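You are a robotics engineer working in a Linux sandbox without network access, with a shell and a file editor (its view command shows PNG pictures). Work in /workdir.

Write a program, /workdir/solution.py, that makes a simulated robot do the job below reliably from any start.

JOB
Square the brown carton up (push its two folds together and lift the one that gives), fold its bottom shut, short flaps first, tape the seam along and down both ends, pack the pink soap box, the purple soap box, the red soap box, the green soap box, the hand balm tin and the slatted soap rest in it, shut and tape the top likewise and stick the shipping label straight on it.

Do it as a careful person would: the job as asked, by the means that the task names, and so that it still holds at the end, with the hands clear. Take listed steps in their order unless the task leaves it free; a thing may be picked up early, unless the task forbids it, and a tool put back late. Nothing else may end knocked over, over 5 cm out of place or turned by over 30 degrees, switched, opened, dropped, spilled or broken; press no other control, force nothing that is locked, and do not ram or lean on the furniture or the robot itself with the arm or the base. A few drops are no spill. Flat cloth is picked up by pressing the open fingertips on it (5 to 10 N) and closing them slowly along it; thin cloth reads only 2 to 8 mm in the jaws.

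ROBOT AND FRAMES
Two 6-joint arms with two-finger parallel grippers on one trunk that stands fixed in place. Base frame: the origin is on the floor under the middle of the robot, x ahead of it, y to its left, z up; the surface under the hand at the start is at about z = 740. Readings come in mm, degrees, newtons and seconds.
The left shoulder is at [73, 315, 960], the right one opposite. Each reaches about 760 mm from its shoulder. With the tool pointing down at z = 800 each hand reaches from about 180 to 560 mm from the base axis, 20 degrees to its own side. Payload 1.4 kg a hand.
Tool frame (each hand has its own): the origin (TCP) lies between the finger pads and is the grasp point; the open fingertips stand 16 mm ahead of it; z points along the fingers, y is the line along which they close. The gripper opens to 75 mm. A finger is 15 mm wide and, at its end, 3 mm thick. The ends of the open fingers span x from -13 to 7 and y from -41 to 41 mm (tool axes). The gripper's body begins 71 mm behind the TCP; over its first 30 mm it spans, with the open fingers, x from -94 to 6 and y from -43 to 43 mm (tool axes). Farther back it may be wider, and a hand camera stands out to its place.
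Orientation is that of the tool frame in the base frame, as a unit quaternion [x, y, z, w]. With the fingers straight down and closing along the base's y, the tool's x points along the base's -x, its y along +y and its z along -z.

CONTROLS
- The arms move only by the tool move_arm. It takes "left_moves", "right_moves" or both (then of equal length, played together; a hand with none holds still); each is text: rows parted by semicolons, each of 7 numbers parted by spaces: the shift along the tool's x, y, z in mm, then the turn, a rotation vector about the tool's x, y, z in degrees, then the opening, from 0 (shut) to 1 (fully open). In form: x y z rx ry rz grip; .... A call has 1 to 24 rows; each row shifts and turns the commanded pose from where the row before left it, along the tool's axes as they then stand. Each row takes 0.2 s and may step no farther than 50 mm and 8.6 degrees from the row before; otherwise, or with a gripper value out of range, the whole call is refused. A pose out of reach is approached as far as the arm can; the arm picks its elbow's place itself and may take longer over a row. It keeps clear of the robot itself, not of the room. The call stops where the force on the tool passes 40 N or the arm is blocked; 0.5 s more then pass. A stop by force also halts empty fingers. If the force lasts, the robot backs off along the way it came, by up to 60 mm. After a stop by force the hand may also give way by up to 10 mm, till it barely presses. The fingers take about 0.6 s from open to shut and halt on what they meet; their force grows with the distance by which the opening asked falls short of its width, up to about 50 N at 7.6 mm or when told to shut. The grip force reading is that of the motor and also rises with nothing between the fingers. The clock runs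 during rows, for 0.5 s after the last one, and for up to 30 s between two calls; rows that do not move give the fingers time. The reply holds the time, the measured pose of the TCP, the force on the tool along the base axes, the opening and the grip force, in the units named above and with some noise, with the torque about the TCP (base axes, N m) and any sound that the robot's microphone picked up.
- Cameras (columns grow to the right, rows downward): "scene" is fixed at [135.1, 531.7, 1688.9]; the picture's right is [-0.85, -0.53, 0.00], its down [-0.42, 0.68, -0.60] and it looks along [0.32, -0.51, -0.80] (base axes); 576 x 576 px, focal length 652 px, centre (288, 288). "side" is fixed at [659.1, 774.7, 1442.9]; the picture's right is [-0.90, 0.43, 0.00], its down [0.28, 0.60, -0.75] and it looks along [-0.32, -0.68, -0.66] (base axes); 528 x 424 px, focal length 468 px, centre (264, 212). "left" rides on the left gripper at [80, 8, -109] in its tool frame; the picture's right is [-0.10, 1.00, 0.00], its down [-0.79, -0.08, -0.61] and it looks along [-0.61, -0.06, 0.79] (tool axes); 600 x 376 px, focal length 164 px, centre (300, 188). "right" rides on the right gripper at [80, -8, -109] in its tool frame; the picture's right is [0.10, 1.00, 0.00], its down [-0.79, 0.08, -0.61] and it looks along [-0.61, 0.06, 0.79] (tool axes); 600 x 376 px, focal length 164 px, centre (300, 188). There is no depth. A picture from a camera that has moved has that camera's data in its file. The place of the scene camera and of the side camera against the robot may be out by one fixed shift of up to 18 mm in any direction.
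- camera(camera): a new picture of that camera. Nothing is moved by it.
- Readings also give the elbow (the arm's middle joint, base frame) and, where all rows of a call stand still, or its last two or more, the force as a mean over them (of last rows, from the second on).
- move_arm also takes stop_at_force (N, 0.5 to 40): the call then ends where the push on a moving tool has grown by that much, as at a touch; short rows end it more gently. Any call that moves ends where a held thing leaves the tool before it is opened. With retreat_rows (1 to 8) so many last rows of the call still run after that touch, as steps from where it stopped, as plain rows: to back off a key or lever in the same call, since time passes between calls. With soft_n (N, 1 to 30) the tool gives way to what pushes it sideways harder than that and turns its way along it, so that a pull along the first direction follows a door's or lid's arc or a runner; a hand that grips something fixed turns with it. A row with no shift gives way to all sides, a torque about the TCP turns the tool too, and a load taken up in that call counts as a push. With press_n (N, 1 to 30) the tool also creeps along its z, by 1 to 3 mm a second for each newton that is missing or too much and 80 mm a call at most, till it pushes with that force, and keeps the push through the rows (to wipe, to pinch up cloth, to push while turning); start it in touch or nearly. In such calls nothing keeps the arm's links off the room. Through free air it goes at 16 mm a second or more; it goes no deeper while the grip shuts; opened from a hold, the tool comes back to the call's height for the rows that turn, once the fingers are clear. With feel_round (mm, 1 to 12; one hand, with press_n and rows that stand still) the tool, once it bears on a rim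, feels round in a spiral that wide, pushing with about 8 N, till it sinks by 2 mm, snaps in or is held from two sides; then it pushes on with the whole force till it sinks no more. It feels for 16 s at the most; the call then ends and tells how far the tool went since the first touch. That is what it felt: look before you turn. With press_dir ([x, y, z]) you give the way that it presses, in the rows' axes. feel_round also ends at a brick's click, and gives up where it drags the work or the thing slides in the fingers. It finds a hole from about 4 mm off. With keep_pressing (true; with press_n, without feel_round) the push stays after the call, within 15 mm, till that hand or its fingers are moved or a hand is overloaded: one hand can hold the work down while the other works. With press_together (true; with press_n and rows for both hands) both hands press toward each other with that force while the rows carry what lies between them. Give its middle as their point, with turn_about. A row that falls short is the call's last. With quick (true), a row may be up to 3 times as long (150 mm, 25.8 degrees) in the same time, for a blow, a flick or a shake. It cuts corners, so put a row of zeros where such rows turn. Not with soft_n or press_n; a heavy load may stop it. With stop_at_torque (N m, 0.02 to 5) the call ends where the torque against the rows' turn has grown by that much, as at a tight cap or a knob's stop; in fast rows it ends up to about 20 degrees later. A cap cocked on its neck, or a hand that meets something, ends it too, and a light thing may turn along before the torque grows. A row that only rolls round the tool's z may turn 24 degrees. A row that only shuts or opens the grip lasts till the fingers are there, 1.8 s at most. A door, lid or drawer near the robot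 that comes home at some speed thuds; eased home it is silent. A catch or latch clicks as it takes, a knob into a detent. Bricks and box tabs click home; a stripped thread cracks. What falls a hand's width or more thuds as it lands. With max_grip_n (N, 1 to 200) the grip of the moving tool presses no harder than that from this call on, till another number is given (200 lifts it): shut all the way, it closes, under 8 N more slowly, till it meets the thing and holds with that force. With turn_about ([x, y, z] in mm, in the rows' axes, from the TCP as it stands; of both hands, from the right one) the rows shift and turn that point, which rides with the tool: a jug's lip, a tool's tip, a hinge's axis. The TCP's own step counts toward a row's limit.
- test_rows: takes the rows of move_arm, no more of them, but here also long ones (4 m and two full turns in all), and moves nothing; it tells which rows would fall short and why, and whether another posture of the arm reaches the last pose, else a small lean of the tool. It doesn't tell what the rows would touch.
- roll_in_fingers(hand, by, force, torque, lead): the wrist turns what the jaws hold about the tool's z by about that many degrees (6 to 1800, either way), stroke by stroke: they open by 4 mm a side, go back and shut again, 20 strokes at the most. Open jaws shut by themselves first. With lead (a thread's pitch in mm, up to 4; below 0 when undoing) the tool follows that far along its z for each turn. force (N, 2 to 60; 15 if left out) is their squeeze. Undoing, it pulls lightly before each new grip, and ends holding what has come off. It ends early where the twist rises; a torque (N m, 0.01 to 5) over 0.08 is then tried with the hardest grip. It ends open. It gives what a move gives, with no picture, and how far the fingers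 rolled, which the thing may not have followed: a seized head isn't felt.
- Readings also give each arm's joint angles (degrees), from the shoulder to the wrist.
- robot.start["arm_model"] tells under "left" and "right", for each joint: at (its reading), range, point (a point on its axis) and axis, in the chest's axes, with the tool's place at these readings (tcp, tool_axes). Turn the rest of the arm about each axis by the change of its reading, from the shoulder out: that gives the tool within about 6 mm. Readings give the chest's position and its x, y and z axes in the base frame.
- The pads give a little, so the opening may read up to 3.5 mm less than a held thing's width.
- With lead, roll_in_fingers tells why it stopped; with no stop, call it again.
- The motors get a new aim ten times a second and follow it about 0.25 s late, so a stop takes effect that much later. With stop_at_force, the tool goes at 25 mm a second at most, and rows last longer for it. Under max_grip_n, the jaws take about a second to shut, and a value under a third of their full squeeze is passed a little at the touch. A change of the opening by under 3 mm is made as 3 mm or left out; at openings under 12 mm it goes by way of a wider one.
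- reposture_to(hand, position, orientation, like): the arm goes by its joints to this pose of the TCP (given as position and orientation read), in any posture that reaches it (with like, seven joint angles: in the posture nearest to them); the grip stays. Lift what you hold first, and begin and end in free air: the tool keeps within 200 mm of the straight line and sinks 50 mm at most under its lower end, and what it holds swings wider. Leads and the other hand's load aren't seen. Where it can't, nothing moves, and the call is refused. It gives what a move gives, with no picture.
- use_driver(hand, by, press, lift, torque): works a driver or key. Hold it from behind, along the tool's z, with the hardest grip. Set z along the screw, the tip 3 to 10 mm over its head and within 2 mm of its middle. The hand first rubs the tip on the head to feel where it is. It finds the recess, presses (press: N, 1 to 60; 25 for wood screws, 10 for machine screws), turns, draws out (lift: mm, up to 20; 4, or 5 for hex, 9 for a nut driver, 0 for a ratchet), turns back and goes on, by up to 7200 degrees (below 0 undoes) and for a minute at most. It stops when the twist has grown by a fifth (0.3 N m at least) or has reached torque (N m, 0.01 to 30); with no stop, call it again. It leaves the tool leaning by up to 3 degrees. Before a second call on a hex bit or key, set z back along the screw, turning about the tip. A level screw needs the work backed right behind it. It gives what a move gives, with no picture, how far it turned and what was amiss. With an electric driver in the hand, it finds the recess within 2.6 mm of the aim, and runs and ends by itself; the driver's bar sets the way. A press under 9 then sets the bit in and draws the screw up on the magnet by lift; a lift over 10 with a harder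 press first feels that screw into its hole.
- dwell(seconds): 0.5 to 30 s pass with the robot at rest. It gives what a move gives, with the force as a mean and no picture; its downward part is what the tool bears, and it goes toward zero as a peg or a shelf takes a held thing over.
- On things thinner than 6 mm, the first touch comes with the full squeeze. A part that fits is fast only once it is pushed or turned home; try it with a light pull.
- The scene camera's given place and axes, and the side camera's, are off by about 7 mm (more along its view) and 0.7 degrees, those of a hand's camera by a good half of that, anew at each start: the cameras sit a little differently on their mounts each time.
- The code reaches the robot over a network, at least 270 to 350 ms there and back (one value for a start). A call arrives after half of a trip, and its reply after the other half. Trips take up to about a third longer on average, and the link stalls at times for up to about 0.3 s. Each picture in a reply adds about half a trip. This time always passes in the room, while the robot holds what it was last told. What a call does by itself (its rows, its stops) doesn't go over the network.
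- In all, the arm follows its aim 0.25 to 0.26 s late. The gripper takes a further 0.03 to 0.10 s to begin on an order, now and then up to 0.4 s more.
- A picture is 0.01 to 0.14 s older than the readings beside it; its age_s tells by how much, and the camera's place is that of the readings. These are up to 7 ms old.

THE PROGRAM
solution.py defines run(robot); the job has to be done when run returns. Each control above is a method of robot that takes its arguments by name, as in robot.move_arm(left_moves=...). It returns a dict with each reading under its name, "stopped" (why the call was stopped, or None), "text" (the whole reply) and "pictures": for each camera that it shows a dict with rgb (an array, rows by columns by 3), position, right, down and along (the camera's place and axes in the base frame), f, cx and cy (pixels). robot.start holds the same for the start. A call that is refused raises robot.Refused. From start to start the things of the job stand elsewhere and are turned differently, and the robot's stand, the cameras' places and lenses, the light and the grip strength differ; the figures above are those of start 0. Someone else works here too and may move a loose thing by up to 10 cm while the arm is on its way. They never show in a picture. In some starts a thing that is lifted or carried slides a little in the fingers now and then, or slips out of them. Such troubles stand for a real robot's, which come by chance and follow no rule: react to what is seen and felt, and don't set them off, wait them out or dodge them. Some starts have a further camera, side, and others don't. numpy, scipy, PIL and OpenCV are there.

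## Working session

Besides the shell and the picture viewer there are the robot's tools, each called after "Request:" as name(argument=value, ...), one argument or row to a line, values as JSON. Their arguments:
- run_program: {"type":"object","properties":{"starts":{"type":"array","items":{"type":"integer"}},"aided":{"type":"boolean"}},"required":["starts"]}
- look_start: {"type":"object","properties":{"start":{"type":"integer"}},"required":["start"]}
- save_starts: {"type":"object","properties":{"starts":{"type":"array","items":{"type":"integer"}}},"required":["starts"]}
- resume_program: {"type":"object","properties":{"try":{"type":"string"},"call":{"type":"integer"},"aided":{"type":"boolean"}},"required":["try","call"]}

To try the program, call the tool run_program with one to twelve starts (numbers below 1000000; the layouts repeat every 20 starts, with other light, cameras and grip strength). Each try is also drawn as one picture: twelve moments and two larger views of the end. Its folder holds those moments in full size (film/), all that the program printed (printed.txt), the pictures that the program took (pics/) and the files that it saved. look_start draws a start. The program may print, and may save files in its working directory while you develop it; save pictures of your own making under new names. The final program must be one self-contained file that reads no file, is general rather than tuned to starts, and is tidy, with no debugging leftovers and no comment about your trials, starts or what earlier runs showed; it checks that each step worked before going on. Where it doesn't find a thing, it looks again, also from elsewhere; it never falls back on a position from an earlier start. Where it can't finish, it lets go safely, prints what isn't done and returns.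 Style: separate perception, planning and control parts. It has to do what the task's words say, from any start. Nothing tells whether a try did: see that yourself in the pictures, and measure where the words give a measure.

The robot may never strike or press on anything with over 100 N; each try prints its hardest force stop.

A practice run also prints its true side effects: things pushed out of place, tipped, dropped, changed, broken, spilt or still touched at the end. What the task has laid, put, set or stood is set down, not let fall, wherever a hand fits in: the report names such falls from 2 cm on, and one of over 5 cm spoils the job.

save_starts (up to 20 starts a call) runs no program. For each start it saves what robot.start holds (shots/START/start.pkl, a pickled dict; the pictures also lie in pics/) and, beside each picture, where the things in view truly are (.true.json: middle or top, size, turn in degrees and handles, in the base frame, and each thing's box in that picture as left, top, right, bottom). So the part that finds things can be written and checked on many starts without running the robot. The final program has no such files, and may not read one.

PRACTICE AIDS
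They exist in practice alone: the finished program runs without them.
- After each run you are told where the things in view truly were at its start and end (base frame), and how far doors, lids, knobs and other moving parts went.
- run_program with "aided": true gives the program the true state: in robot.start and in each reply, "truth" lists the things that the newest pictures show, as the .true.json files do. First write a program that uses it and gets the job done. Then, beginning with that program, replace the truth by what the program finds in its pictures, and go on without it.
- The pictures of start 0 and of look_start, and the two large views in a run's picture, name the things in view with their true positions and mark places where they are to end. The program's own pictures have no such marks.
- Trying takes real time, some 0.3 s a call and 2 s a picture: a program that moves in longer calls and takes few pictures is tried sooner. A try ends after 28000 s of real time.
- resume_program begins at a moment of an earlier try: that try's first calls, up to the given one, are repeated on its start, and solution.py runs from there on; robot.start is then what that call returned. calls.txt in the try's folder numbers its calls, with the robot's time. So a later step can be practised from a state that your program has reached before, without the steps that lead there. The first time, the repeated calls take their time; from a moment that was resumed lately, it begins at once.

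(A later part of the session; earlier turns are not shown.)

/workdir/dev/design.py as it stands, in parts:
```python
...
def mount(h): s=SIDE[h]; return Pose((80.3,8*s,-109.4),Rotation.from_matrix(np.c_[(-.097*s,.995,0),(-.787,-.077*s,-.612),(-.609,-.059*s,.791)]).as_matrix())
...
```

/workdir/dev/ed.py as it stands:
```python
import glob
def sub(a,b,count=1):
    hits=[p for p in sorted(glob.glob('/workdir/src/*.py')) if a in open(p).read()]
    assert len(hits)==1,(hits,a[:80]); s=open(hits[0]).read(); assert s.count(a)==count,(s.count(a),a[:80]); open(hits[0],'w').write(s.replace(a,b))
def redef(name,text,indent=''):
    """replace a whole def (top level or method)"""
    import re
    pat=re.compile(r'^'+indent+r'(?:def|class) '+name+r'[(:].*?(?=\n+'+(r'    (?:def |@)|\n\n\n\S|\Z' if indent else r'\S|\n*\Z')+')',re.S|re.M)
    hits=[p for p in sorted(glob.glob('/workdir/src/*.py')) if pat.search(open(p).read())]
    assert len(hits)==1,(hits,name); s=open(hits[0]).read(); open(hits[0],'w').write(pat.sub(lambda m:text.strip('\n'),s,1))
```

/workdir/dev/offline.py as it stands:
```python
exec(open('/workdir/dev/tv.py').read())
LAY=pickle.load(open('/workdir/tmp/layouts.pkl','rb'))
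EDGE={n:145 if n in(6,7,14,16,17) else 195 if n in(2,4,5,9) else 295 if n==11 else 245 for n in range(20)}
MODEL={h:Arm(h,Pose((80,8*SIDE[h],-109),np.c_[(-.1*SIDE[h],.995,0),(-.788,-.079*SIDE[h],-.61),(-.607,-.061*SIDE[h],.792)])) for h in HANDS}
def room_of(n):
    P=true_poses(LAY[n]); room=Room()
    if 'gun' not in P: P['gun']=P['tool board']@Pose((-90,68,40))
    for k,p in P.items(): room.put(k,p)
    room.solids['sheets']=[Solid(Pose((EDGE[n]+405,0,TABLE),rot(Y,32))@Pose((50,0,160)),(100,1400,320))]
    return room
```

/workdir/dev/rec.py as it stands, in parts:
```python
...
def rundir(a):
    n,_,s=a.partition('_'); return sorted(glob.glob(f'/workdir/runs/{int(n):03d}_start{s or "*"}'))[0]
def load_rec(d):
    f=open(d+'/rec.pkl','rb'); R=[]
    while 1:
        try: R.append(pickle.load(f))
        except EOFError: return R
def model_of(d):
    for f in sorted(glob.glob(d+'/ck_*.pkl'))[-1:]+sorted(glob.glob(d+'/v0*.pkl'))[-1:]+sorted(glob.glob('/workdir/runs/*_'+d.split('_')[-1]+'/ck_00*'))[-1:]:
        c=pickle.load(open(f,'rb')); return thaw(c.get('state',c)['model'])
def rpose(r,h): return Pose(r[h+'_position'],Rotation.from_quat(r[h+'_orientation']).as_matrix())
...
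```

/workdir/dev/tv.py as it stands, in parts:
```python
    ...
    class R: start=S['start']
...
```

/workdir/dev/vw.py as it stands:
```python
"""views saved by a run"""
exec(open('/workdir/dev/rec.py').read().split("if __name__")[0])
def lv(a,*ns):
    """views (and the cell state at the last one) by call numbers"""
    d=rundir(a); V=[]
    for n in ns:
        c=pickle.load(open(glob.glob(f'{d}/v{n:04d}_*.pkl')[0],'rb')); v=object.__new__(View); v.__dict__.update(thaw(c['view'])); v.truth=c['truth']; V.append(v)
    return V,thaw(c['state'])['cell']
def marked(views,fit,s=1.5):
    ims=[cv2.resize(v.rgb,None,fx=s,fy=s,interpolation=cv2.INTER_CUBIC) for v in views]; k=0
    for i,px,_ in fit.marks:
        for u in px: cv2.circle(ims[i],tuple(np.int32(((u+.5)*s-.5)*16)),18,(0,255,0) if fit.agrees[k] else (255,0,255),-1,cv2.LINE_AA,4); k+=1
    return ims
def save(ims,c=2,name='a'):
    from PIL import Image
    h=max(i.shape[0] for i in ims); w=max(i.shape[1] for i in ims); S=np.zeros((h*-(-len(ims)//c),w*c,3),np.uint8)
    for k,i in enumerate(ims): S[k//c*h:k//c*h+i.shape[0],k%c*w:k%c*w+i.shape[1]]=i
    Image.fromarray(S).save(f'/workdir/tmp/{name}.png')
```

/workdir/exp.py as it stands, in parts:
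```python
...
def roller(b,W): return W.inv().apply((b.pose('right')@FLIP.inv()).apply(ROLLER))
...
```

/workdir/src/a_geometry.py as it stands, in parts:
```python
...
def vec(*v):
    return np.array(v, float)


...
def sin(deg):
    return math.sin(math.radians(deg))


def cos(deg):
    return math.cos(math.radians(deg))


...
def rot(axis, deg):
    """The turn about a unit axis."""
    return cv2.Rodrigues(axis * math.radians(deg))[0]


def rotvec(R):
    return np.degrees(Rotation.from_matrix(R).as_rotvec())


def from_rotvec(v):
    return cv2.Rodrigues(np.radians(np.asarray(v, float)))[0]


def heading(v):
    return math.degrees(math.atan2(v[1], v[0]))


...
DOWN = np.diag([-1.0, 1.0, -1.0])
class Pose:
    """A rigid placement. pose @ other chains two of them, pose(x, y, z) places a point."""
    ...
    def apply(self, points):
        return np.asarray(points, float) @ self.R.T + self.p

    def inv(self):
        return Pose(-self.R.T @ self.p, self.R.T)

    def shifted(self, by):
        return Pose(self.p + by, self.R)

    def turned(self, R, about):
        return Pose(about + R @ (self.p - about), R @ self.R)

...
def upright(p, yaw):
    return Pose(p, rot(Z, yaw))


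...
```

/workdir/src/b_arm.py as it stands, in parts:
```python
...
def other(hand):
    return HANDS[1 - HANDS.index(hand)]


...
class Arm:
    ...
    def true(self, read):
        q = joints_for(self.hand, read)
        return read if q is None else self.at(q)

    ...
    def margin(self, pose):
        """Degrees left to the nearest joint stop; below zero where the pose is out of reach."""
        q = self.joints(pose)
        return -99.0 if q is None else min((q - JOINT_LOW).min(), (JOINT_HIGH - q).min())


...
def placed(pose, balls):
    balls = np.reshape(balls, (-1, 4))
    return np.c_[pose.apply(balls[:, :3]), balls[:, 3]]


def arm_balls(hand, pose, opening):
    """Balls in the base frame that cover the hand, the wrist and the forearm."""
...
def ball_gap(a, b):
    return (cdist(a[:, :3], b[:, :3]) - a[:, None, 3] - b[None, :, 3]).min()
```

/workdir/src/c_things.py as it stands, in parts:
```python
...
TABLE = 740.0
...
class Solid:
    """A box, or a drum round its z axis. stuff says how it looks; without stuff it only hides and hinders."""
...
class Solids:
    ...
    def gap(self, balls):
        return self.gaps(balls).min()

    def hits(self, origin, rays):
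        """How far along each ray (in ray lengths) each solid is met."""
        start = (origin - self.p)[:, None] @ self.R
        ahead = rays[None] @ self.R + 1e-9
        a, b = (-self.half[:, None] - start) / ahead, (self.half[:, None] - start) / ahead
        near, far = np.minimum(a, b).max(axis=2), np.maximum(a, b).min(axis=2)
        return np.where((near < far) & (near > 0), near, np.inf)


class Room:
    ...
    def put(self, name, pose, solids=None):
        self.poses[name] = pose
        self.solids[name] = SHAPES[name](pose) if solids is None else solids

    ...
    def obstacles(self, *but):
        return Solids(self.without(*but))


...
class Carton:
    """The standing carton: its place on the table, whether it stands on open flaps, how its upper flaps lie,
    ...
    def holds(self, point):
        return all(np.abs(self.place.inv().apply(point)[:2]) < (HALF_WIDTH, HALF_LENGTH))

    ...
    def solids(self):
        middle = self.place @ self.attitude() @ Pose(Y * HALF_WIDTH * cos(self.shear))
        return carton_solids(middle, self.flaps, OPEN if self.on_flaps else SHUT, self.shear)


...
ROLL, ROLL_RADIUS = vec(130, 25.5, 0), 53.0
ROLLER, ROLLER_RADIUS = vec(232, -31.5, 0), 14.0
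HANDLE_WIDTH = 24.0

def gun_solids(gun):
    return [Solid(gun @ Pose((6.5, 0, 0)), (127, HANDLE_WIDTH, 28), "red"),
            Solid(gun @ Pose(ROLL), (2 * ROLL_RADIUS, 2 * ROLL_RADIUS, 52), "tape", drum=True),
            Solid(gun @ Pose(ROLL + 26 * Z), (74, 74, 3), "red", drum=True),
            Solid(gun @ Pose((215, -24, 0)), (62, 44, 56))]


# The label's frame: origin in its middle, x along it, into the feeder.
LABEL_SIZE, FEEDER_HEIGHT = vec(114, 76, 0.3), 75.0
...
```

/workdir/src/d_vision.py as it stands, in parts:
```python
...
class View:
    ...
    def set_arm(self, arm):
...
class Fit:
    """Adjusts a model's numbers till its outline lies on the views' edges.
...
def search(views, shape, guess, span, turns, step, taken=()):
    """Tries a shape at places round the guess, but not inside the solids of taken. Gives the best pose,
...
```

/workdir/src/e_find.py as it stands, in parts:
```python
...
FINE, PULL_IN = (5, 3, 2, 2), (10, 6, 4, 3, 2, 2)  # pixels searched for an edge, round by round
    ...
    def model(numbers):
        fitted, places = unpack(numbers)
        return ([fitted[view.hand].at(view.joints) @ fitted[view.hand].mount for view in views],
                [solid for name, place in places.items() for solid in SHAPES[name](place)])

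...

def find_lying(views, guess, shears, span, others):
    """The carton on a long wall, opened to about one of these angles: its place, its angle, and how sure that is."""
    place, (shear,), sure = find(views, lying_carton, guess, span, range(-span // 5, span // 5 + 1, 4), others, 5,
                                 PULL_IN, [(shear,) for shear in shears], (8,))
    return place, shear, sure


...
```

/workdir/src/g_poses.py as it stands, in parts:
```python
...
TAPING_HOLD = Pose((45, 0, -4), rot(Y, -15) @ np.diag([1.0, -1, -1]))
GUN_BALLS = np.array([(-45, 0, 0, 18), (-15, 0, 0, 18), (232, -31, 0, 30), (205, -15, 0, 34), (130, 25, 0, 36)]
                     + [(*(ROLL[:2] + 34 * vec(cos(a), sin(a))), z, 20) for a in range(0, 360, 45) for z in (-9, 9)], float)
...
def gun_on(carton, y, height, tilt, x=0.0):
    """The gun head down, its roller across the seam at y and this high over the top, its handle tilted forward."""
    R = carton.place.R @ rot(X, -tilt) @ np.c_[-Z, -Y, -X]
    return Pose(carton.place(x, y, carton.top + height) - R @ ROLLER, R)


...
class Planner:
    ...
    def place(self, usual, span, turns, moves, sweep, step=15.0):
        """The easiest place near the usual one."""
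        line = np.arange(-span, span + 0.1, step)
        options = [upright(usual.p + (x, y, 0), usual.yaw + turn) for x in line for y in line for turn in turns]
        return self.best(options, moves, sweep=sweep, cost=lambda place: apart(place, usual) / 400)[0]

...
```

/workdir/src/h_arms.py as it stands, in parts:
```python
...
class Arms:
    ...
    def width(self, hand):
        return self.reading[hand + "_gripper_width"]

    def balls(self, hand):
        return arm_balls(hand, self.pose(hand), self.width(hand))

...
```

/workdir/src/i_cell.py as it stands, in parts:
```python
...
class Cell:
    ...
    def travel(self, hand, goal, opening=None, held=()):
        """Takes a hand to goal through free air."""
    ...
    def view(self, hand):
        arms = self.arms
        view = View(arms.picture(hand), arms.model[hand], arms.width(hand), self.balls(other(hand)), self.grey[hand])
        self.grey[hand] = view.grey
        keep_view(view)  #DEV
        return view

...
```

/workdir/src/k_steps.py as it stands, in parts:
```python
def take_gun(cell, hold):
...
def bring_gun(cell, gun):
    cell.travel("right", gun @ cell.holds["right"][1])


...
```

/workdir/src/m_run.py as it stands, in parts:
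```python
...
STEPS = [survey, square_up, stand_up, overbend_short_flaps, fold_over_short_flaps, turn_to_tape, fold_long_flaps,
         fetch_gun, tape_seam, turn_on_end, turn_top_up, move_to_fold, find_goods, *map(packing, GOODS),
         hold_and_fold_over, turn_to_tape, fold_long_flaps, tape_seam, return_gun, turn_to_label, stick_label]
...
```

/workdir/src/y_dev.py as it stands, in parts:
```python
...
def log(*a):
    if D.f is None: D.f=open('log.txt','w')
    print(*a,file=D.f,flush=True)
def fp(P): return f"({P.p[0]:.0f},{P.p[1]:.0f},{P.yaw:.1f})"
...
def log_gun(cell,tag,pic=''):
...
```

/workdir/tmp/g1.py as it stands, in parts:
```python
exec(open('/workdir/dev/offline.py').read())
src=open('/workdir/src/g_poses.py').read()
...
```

Request:
resume_program(
  try="080_start54",
  call=191,
  aided=true,
)

```text
start 54: the program ran to its end; ended at 414 s after 14 calls; force stops 0; side effects: pk gun is still touched; picture: runs/082_start54/film.png
truly, at the start (base frame, mm): brown carton middle [303.0, 6.0, 742.0], turned -93.0 degrees; pink soap box middle [346.0, 417.0, 766.0], turned -175.0 degrees; brown carton inside top [258.0, 8.0, 823.0], turned -93.0 degrees; purple soap box middle [256.0, 414.0, 766.0], turned -177.0 degrees; red soap box middle [349.0, 304.0, 766.0], turned -179.0 degrees; green soap box middle [259.0, 301.0, 766.0], turned 179.0 degrees; hand balm tin middle [354.0, 204.0, 763.0], turned -178.0 degrees; slatted soap rest middle [262.0, 186.0, 760.0], turned -88.0 degrees; shipping label middle [373.0, -521.0, 826.0], turned -101.0 degrees; brown carton left wall middle [304.0, 36.0, 748.0], turned to 2.0 degrees (shut 90.0, open 0.0); brown carton left bottom flap middle [217.0, 40.0, 748.0], turned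 to 0.0 degrees (shut 90.0, open 0.0); brown carton front bottom flap middle [212.0, 11.0, 742.0], turned to 0.0 degrees (shut 90.0, open 0.0); brown carton left top flap middle [392.0, 31.0, 748.0], turned to 0.0 degrees (shut 90.0, open 0.0); brown carton front top flap middle [394.0, 1.0, 742.0], turned to 0.0 degrees (shut 90.0, open 0.0); brown carton back wall middle [294.0, -154.0, 751.0], turned to 178.0 degrees (shut 90.0, open 0.0); brown carton back bottom flap middle [203.0, -149.0, 751.0], turned to 0.0 degrees (shut 90.0, open 0.0)
truly, at the end (base frame, mm): brown carton middle [382.0, -99.0, 871.0], turned -24.0 degrees; pink soap box middle [346.0, 417.0, 766.0], turned -175.0 degrees; brown carton inside top [416.0, -24.0, 916.0], turned -24.0 degrees; purple soap box middle [256.0, 414.0, 766.0], turned -177.0 degrees; red soap box middle [349.0, 304.0, 766.0], turned -179.0 degrees; green soap box middle [259.0, 301.0, 766.0], turned 179.0 degrees; hand balm tin middle [354.0, 204.0, 763.0], turned -178.0 degrees; slatted soap rest middle [262.0, 186.0, 760.0], turned -88.0 degrees; shipping label middle [373.0, -521.0, 826.0], turned -101.0 degrees; red tape gun middle [626.0, -115.0, 1096.0], turned 81.0 degrees; brown carton right bottom flap middle [485.0, -53.0, 915.0], turned to 94.9 degrees (shut 90.0, open 0.0); order board middle [304.0, 303.0, 745.0], turned -178.0 degrees; brown carton back bottom flap middle [442.0, 18.0, 947.0], turned to 53.1 degrees (shut 90.0, open 0.0); brown carton front bottom flap middle [396.0, -69.0, 947.0], turned to 52.2 degrees (shut 90.0, open 0.0); brown carton back wall middle [456.0, 48.0, 871.0], turned to 92.4 degrees (shut 90.0, open 0.0); brown carton left bottom flap middle [354.0, 3.0, 917.0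], turned to 91.3 degrees (shut 90.0, open 0.0)
truly, parts that move: brown carton left wall turns from 90 (shut) to 0 (open) degrees: 2 at the start, 2 to 135 on the way, 87.6 at the end; brown carton left bottom flap turns from 90 (shut) to 0 (open) degrees: 0 at the start, 0 to 153.8 on the way, 91.3 at the end; brown carton front bottom flap turns from 90 (shut) to 0 (open) degrees: 0 at the start, -1.5 to 89.3 on the way, 52.2 at the end; brown carton left top flap turns from 90 (shut) to 0 (open) degrees: 0 at the start, 0 to 3.4 on the way, 1.1 at the end; brown carton front top flap turns from 90 (shut) to 0 (open) degrees: 0 at the start, 0 to 1.3 on the way, 0.4 at the end; brown carton back wall turns from 90 (shut) to 0 (open) degrees: 178 at the start, 45 to 178 on the way, 92.4 at the end; brown carton back bottom flap turns from 90 (shut) to 0 (open) degrees: 0 at the start, -19 to 90.4 on the way, 53.1 at the end; brown carton back top flap turns from 90 (shut) to 0 (open) degrees: 0 at the start, -0.2 to 2.7 on the way, 2.1 at the end
```

```bash
cd /workdir && ./lg 82 | cut -c1-200; ls runs/082_start54 runs/082_start54/pics
```

```text
#### 082_start54
== 8 tape_seam [191] t=381.6 real 0
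 TEXT[192] ['head pan, tilt: [-5.5, 64.4]']
 TEXT[193] ['head pan, tilt: [-5.5, 64.4]']
 gun (266,-319,-105.1) sure 0.69 err [-0.2 0.2 0.9] z40
 TEXT[195] ['head pan, tilt: [-5.5, 64.4]']
 TEXT[197] ['head pan, tilt: [-5.5, 64.4]']
 TEXT[198] ['head pan, tilt: [-5.5, 64.4]']
 TEXT[199] ['head pan, tilt: [-5.5, 64.4]']
 TEXT[200] ['head pan, tilt: [-5.5, 64.4]']
 [201] at roller [-1.7 -164.9 -8.2] true [9.4 -166.1 -11.4] handle in hand [3.6 1.1 0.9] F [-1.6 2.4 -4 ] w21.8
look 0 35 300 -99
look 0 60 260 -99
look -40 40 260 -99
look 40 40 300 -99
 TEXT[202] ['head pan, tilt: [-5.5, 64.4]']
 TEXT[203] ['head pan, tilt: [-5.5, 64.4]']
 [204] at roller [0.5 -175.6 38.9] true [12.2 -176.7 35.9] handle in hand [3.6 2.3 1 ] F [2.2 -3.1 -2.3] w21.8
look 0 35 300 -99
look 0 60 260 -99
look -40 40 260 -99
look 40 40 300 -99
!! [204] SystemError() ['do:2284', 'tape_seam:2446']
 [205] TRUE fail (419,-25,64.2) z131 up[-57 0 0.1] flaps 52 53 95 ? shear None
runs/082_start54:
calls.txt
film
film.png
log.txt
pics
printed.txt
rec.pkl
s0201_g.jpg
s0204_g.jpg
s0205_fail.jpg
solution.py
v0194_r.pkl

runs/082_start54/pics:
231_right.json
231_right.png
239_scene.json
239_scene.png
242_scene.json
242_scene.png
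243_scene.json
243_scene.png
```

```bash
cd /workdir && cat > tmp/g2.py <<'E'
exec(open('/workdir/dev/offline.py').read())
for n,pl in ((3,upright((430,-25,TABLE),65)),(14,upright((400,-100,TABLE),60)),(14,upright((400,-40,TABLE),70))):
  for onf in (True,False):
    room=room_of(n); c=Carton(pl,onf,(52,52,90,90)); room.put('carton',pl,c.solids()); G=gun_on(c,-165,10,0); T=G.apply(ROLL); o=[]
    RB=np.vstack([arm_balls('right',G@TAPING_HOLD,24),placed(G,GUN_BALLS)])
    for el in (0,10,20,30):
        for dist in (260,320,380):
            d=pl.R@vec(0,cos(el),sin(el)); best=-99
            for roll in range(-90,91,15):
              for off in (10,-10):
                facing=rot(Z,heading(-d))@rot(Y,el-90); R=facing@rot(Z,roll)@rot(Y,off)@DOWN
                P=Pose(T+d*dist-R@MODEL['left'].mount.p,R); B=arm_balls('left',P,0)
                m=min(MODEL['left'].margin(P),room.obstacles().gap(B)-10,ball_gap(B,RB)-20)
                if m>best: best,br=m,(roll,off)
            o.append(f"{el}/{dist}:{best:.0f}{br if best>0 else ''}")
    print(fp(pl),onf,' '.join(o).replace(', ',','))
E
python3 tmp/g2.py
```

```text
(430,-25,65.0) True 0/260:42(75,10) 0/320:41(60,10) 0/380:53(15,10) 10/260:68(30,-10) 10/320:78(30,10) 10/380:72(30,10) 20/260:71(45,-10) 20/320:71(45,-10) 20/380:70(45,-10) 30/260:53(60,-10) 30/320:49(60,-10) 30/380:48(-90,-10)
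(430,-25,65.0) False 0/260:39(45,10) 0/320:39(45,10) 0/380:47(-30,10) 10/260:57(60,10) 10/320:71(15,10) 10/380:64(0,10) 20/260:71(45,-10) 20/320:70(45,10) 20/380:69(45,10) 30/260:56(60,-10) 30/320:67(45,-10) 30/380:61(45,-10)
(400,-100,60.0) True 0/260:42(75,10) 0/320:42(75,10) 0/380:55(30,10) 10/260:67(45,-10) 10/320:76(30,10) 10/380:75(30,10) 20/260:68(45,-10) 20/320:66(45,-10) 20/380:64(45,-10) 30/260:39(75,10) 30/320:45(60,-10) 30/380:41(60,-10)
(400,-100,60.0) False 0/260:40(60,10) 0/320:39(45,10) 0/380:52(0,10) 10/260:56(60,10) 10/320:74(30,10) 10/380:68(15,10) 20/260:68(45,-10) 20/320:68(45,10) 20/380:67(45,10) 30/260:53(60,-10) 30/320:64(45,-10) 30/380:59(45,-10)
(400,-40,70.0) True 0/260:42(75,10) 0/320:41(60,10) 0/380:53(15,10) 10/260:60(45,-10) 10/320:71(30,10) 10/380:67(30,10) 20/260:63(45,-10) 20/320:60(45,-10) 20/380:56(45,-10) 30/260:51(60,-10) 30/320:48(60,-10) 30/380:41(60,-10)
(400,-40,70.0) False 0/260:39(45,10) 0/320:39(45,10) 0/380:45(0,10) 10/260:54(60,10) 10/320:65(15,10) 10/380:60(15,10) 20/260:63(45,-10) 20/320:69(30,10) 20/380:65(30,10) 30/260:52(45,-10) 30/320:63(45,-10) 30/380:58(45,-10)
```

```bash
cd /workdir && cat > tmp/x2.py <<'E'
def tape_seam(cell):
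    arms, carton = cell.arms, cell.carton
    take_gun(cell, TAPING_HOLD)
    _, hold = cell.holds["right"]
    for k,(y,h,t) in enumerate(((-160,0,0),(-160,45,0))):
        bring_gun(cell, gun_on(carton, y, h, t)); log_gun(cell,'at','')
        target=gun_on(carton, y, h, t).apply(ROLL)
        for bearing,el,dist,roll in ((0,10,300,30),(0,20,250,45),(30,10,280,30)):
            d=carton.place.R@rot(Z,bearing)@vec(0,cos(el),sin(el))
            facing=rot(Z,heading(-d))@rot(Y,el-90); R=facing@rot(Z,roll)@rot(Y,10)@DOWN
            P=Pose(target+d*dist-R@arms.model['left'].mount.p,R)
            m=min(arms.model['left'].margin(P),cell.room.obstacles().gap(arm_balls('left',P,0))-10,ball_gap(arm_balls('left',P,0),cell.balls('right'))-20)
            log('look',bearing,el,dist,f'{m:.0f}')
            if m>0: cell.travel('left',P,0); cell.view('left')
        cell.view('right')
    raise SystemError
STEPS[8]=tape_seam
E
./rs 80_54 8 "$(cat tmp/x2.py)"
```

```text
080_start54 191
```

Request:
resume_program(
  try="080_start54",
  call=191,
  aided=true,
)

```text
start 54: the program ran to its end; ended at 428 s after 27 calls; force stops 0; side effects: pk gun is still touched; picture: runs/083_start54/film.png
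truly, at the start (base frame, mm): brown carton middle [303.0, 6.0, 742.0], turned -93.0 degrees; pink soap box middle [346.0, 417.0, 766.0], turned -175.0 degrees; brown carton inside top [258.0, 8.0, 823.0], turned -93.0 degrees; purple soap box middle [256.0, 414.0, 766.0], turned -177.0 degrees; red soap box middle [349.0, 304.0, 766.0], turned -179.0 degrees; green soap box middle [259.0, 301.0, 766.0], turned 179.0 degrees; hand balm tin middle [354.0, 204.0, 763.0], turned -178.0 degrees; slatted soap rest middle [262.0, 186.0, 760.0], turned -88.0 degrees; shipping label middle [373.0, -521.0, 826.0], turned -101.0 degrees; brown carton left wall middle [304.0, 36.0, 748.0], turned to 2.0 degrees (shut 90.0, open 0.0); brown carton left bottom flap middle [217.0, 40.0, 748.0], turned to 0.0 degrees (shut 90.0, open 0.0); brown carton front bottom flap middle [212.0, 11.0, 742.0], turned to 0.0 degrees (shut 90.0, open 0.0); brown carton left top flap middle [392.0, 31.0, 748.0], turned to 0.0 degrees (shut 90.0, open 0.0); brown carton front top flap middle [394.0, 1.0, 742.0], turned to 0.0 degrees (shut 90.0, open 0.0); brown carton back wall middle [294.0, -154.0, 751.0], turned to 178.0 degrees (shut 90.0, open 0.0); brown carton back bottom flap middle [203.0, -149.0, 751.0], turned to 0.0 degrees (shut 90.0, open 0.0)
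truly, at the end (base frame, mm): brown carton middle [382.0, -99.0, 871.0], turned -24.0 degrees; pink soap box middle [346.0, 417.0, 766.0], turned -175.0 degrees; brown carton inside top [416.0, -24.0, 916.0], turned -24.0 degrees; purple soap box middle [256.0, 414.0, 766.0], turned -177.0 degrees; red soap box middle [349.0, 304.0, 766.0], turned -179.0 degrees; green soap box middle [259.0, 301.0, 766.0], turned 179.0 degrees; hand balm tin middle [354.0, 204.0, 763.0], turned -178.0 degrees; slatted soap rest middle [262.0, 186.0, 760.0], turned -88.0 degrees; red tape gun middle [610.0, -114.0, 1105.0], turned -173.0 degrees; brown carton front bottom flap middle [396.0, -69.0, 947.0], turned to 52.2 degrees (shut 90.0, open 0.0); brown carton back bottom flap middle [442.0, 18.0, 947.0], turned to 53.1 degrees (shut 90.0, open 0.0); brown carton right bottom flap middle [485.0, -53.0, 915.0], turned to 94.9 degrees (shut 90.0, open 0.0); brown carton left bottom flap middle [354.0, 3.0, 917.0], turned to 91.3 degrees (shut 90.0, open 0.0); brown carton back wall middle [456.0, 48.0, 871.0], turned to 92.4 degrees (shut 90.0, open 0.0); brown carton left wall middle [317.0, 21.0, 871.0], turned to 87.6 degrees (shut 90.0, open 0.0); brown carton right top flap middle [521.0, -72.0, 784.0], turned to -0.0 degrees (shut 90.0, open 0.0)
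truly, parts that move: brown carton left wall turns from 90 (shut) to 0 (open) degrees: 2 at the start, 2 to 87.6 on the way, 87.6 at the end; brown carton left bottom flap turns from 90 (shut) to 0 (open) degrees: 0 at the start, 0 to 91.3 on the way, 91.3 at the end; brown carton front bottom flap turns from 90 (shut) to 0 (open) degrees: 0 at the start, 0 to 52.2 on the way, 52.2 at the end; brown carton left top flap turns from 90 (shut) to 0 (open) degrees: 0 at the start, 0 to 0 on the way, 0 at the end; brown carton front top flap turns from 90 (shut) to 0 (open) degrees: 0 at the start, 0 to 0 on the way, 0 at the end; brown carton back wall turns from 90 (shut) to 0 (open) degrees: 178 at the start, 92.4 to 178 on the way, 92.4 at the end; brown carton back bottom flap turns from 90 (shut) to 0 (open) degrees: 0 at the start, 0 to 53.1 on the way, 53.1 at the end; brown carton right bottom flap turns from 90 (shut) to 0 (open) degrees: 94.9 at the start, 94.9 to 94.9 on the way, 94.9 at the end
```

```bash
cd /workdir && ./lg 83 | cut -c1-200; python3 - <<'E'
exec(open('dev/vw.py').read())
import re
ns=[int(re.search(r'v(\d+)_',f).group(1)) for f in sorted(glob.glob('runs/083_start54/v*'))][1:]
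V,c=lv('83_54',*ns); print(ns)
save([cv2.resize(v.rgb[:260, 170:430],None,fx=1.6,fy=1.6,interpolation=cv2.INTER_CUBIC) for v in V],4)
E
```

```text
#### 083_start54
== 8 tape_seam [191] t=381.6 real 0
 gun (266,-320,-105.2) sure 0.65 err [-0.1 -0.5 0.8] z40
 [201] at roller [-1 -158.4 -2.2] true [-6.7 -159.9 -3.5] handle in hand [1.5 2.7 -0.9] F [-2.2 3.4 -5.8] w21.8
look 0 10 300 78
look 0 20 250 26
look 30 10 280 38
 [210] at roller [0.4 -159.7 44.5] true [-2.9 -163.7 42.9] handle in hand [1.4 2.7 -0.3] F [-2.6 3.8 -7.1] w21.8
look 0 10 300 68
look 0 20 250 25
look 30 10 280 37
!! [217] SystemError() ['do:2284', 'tape_seam:2442']
 [218] TRUE fail (419,-25,64.7) z131 up[-57 -0.1 0.1] flaps 52 53 95 91 shear 87.6
[203, 205, 207, 208, 212, 214, 216, 217]
```

View /workdir/tmp/a.png

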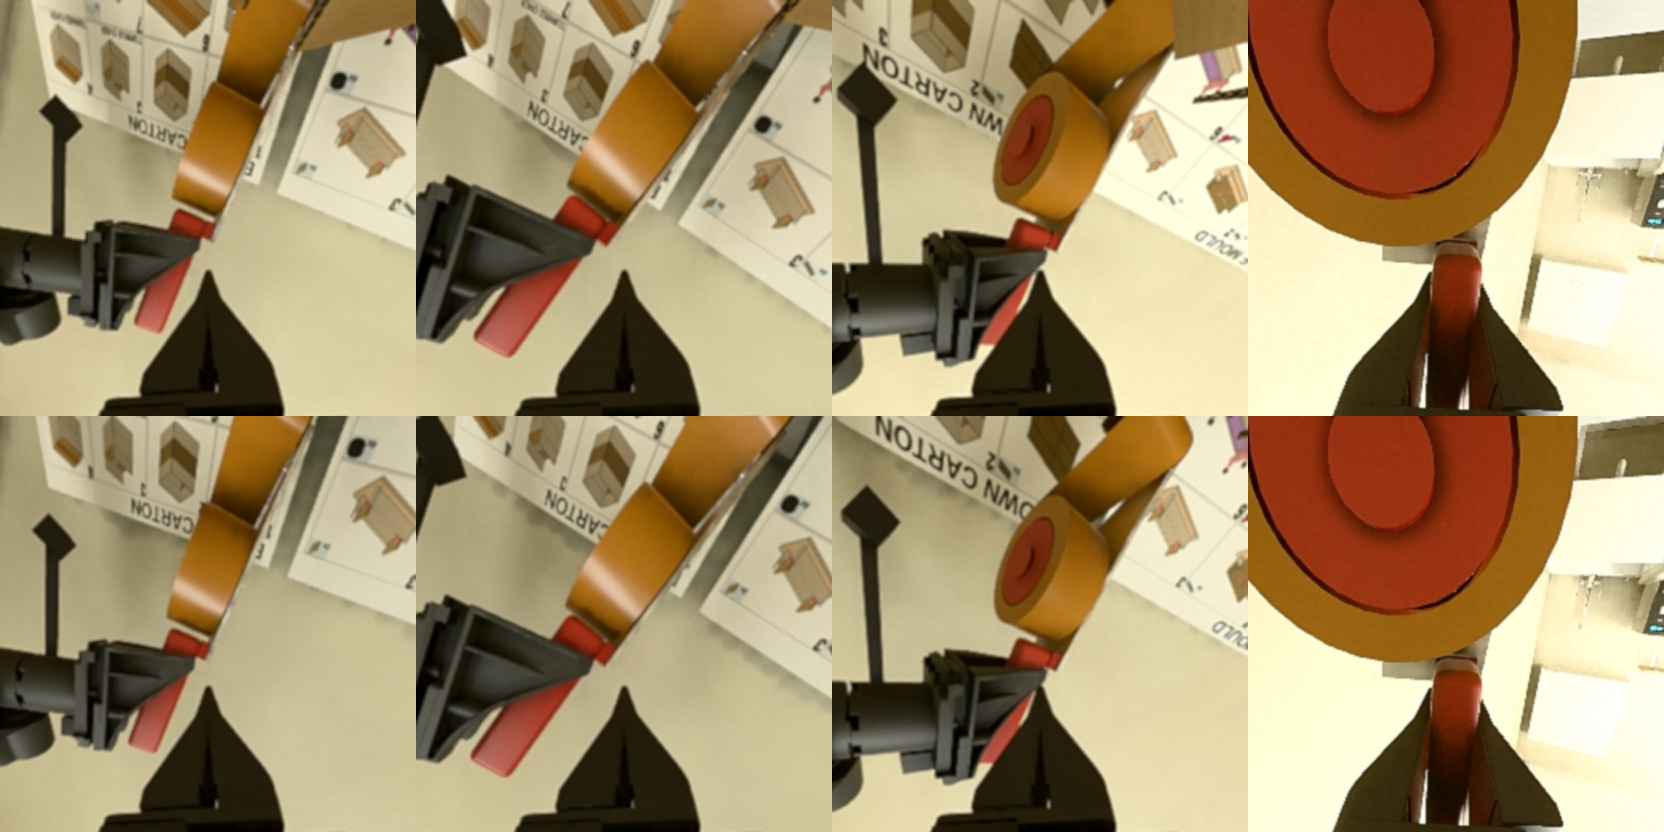

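```bash
cd /workdir && cat > tmp/e1.py <<'E'
exec(open('/workdir/dev/ed.py').read())
sub('''# The label's frame: origin''','''def hanging_gun_solids(gun):
    """The gun as it shows from the front: its handle, its roll, and the tape that runs from there to the roller."""
    return gun_solids(gun)[:2] + [Solid(gun @ Pose((198, -31, 0), rot(Z, -21)), (84, 1, TAPE_WIDTH), "tape")]


# The label's frame: origin''')
sub('HANDLE_WIDTH = 24.0','HANDLE_WIDTH, TAPE_WIDTH = 24.0, 48.0')
sub('''def find_lying(views''','''def find_held_gun(view, gun, grip, carton):
    """Where the gun that hangs from the fingers at grip truly is against the carton, and how sure that is."""
    def slid(numbers):
        return gun @ Pose(numbers[:3]).turned(from_rotvec(numbers[3:]), grip)

    fits = [Fit([view], lambda numbers: ([view.camera], hanging_gun_solids(slid(numbers)) + carton.solids()), np.zeros(6),
                (8, 3, 5, 1, 6, 1), [], PULL_IN, vec(0, 0, 0, 0, sag, 0), play=4) for sag in (0, -8, 8, 16)]
    on_gun = [fit.agrees[fit.marks[0][2] < 3].sum() / max(15, (fit.marks[0][2] < 3).sum()) if fit.marks else 0 for fit in fits]
    return slid(fits[np.argmax(on_gun)].numbers), max(on_gun)


def find_lying(views''')
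sub('''arms.width(hand), self.balls(other(hand)), self.grey[hand])''','''arms.width(hand), arms.balls(other(hand)), self.grey[hand])''')
E
python3 tmp/e1.py && ./mk && cat > tmp/t1.py <<'E'
exec(open('dev/vw.py').read())
ims=[]; R=load_rec(rundir('83_54')); M=model_of(rundir('83_54'))
for n in (203,205,207,212,214,216):
    (v,),c=lv('83_54',n); r=[r for r in R if r['n']<=n][-1]; P=M['right'].true(rpose(r,'right')); hold=c['holds']['right'][1]; G=P@hold.inv(); C=c['carton']
    v.other_arm=arm_balls('right',P,22); v.set_arm(M['left'])
    G2,sure=find_held_gun(v,G,hold.p,C); W=C.place.shifted(Z*C.top).inv()
    print(n,W.apply(G.apply(ROLLER)),W.apply(G2.apply(ROLLER)),f'{sure:.2f}',(G.inv()@G2).p,rotvec(G.R.T@G2.R))
    f=Fit([v],lambda x:([v.camera],hanging_gun_solids(G2)+C.solids()),[0],[1],[],(2,2),play=4); ims+=[marked([v],f,2)[0][:500,400:950]]
save(ims,3)
E
python3 tmp/t1.py
```

```text
203 [  -1.  -158.4   -2. ] [  -2.8 -158.9   -5.1] 0.70 [ 3.1  0.4 -2.9] [ 0.  -1.2  0.1]
205 [  -0.9 -158.4   -1.9] [  -3.7 -158.3   -3.3] 0.60 [ 1.4 -1.  -3.8] [ 0.  -1.6  0.2]
207 [  -0.9 -158.4   -1.9] [  -6.3 -158.6   -4.2] 0.65 [ 2.3  0.3 -1.5] [-0.2 -1.7 -0. ]
212 [   0.5 -159.7   44.7] [  -1.2 -160.3   44.4] 0.70 [ 0.3  0.4 -1.6] [-0.1 -0.8  0.1]
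214 [   0.4 -159.7   44.8] [  -2.5 -160.2   44.2] 0.43 [ 0.6 -0.6 -4.2] [-0.  -1.8  0.3]
216 [   0.6 -159.8   44.7] [  -3.6 -158.6   43.3] 0.69 [ 1.5 -0.6 -3.2] [-0.4 -1.8 -0.1]
```

View /workdir/tmp/a.png

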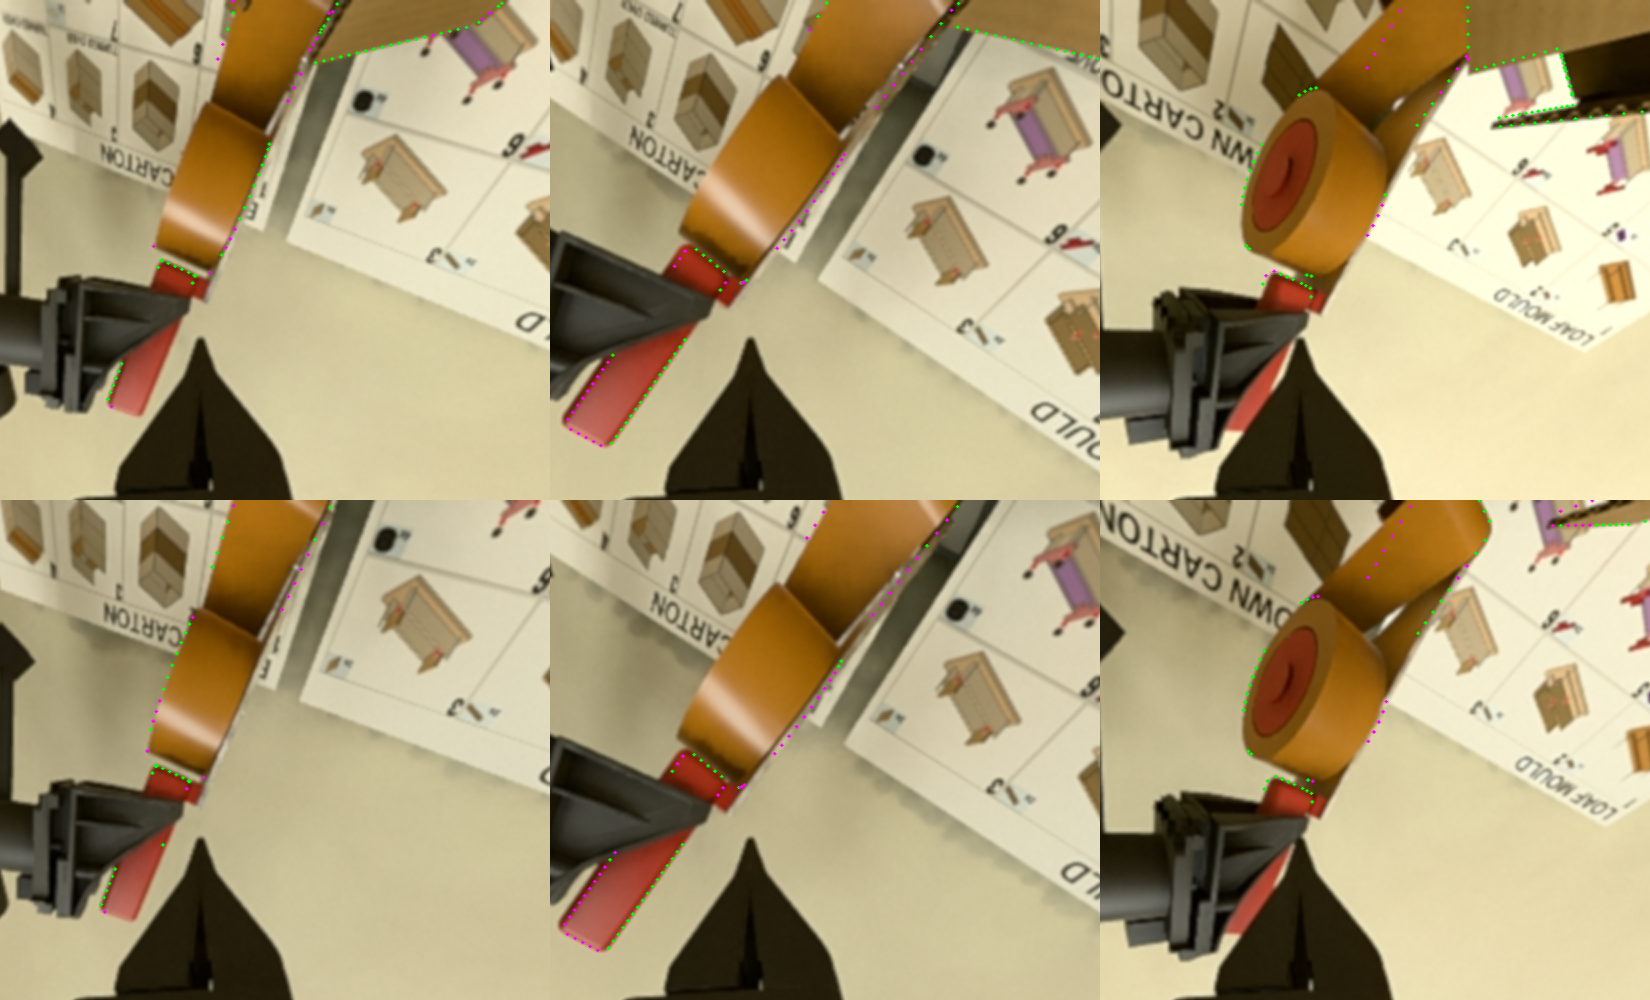

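```bash
cd /workdir && cat > tmp/e1.py <<'E'
exec(open('/workdir/dev/ed.py').read())
sub('''        near, far = np.minimum(a, b).max(axis=2), np.maximum(a, b).min(axis=2)
''','''        if self.drums.any():
            s, d, radius = start[self.drums, :, :2], ahead[self.drums, :, :2], self.half[self.drums, :1]
            middle = -(s * d).sum(axis=2) / (d * d).sum(axis=2)
            chord = np.sqrt(np.maximum(middle ** 2 - ((s * s).sum(axis=2) - radius ** 2) / (d * d).sum(axis=2), 0))
            a[self.drums, :, 0], b[self.drums, :, 0] = middle - chord, middle + chord
        near, far = np.minimum(a, b).max(axis=2), np.maximum(a, b).min(axis=2)
''')
sub('''[Solid(gun @ Pose((198, -31, 0), rot(Z, -21)), (84, 1, TAPE_WIDTH), "tape")]''','''[Solid(gun @ Pose((198.5, 5.5, 0), rot(Z, -64)), (96, 1, TAPE_WIDTH), "tape"),
                                  Solid(gun @ Pose(ROLLER), (26, 22, TAPE_WIDTH), "tape")]''')
sub('fit.marks[0][2] < 3].sum() / max(15, (fit.marks[0][2] < 3)','fit.marks[0][2] < 4].sum() / max(15, (fit.marks[0][2] < 4)')
E
python3 tmp/e1.py && ./mk && cat > tmp/t2.py <<'E'
exec(open('dev/vw.py').read())
# fit the gun's own dimensions
R=load_rec(rundir('83_54')); M=model_of(rundir('83_54'))
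def shape(gun,x):
    hw,hl,hx,hz,rw,rr,bw,bz=x
    return [Solid(gun@Pose((hx,0,hz)),(hl,24,hw),'red'),Solid(gun@Pose(ROLL),(2*rr,2*rr,rw),'tape',drum=True),
        Solid(gun@Pose((198.5,5.5,bz),rot(Z,-64)),(96,1,bw),'tape'),Solid(gun@Pose(ROLLER+bz*Z),(26,22,bw),'tape')]
data=[]
for ns in ((203,205,207),(212,214,216)):
    V,c=lv('83_54',*ns); r=[r for r in R if r['n']<=ns[0]][-1]; P=M['right'].true(rpose(r,'right')); hold=c['holds']['right'][1]; G=P@hold.inv()
    for v in V: v.other_arm=arm_balls('right',P,22); v.set_arm(M['left'])
    data.append((V,G,hold,c['carton']))
def score(x):
    s=[]
    for V,G,hold,C in data:
        f=Fit(V,lambda n:([v.camera for v in V],shape(G@Pose(n[:3]).turned(from_rotvec(n[3:]),hold.p),x)+[Solid(k.pose,k.size) for k in C.solids()]),np.zeros(6),(8,3,5,1,6,1),[],(6,4,3,2,2),play=3)
        own=np.concatenate([m[2] for m in f.marks]); s.append([f.agrees[own==k].mean() for k in range(3)]+[f.share])
    return np.mean(s,0)
x=np.array([28,127,6.5,0,52,53,48,0.]); print(score(x)*100)
for rnd in range(2):
  for k in range(8):
    o=[]
    for d in (-4,-2,0,2,4):
        y=x.copy(); y[k]+=d/(2 if k in(2,3,5,7) else 1)/(1+rnd); o.append((score(y)[-1],tuple(y)))
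    x=np.array(max(o)[1])
  print(x,score(x)*100)
E
python3 tmp/t2.py
```

```text
[63.2 82.3 77.5 73.5]
[ 26.  123.    6.5   0.   52.   52.   48.    0. ] [62.7 78.7 94.7 76.2]
[ 25.  124.    6.5   0.   52.   52.   48.    0. ] [61.1 82.  95.6 77.1]
```

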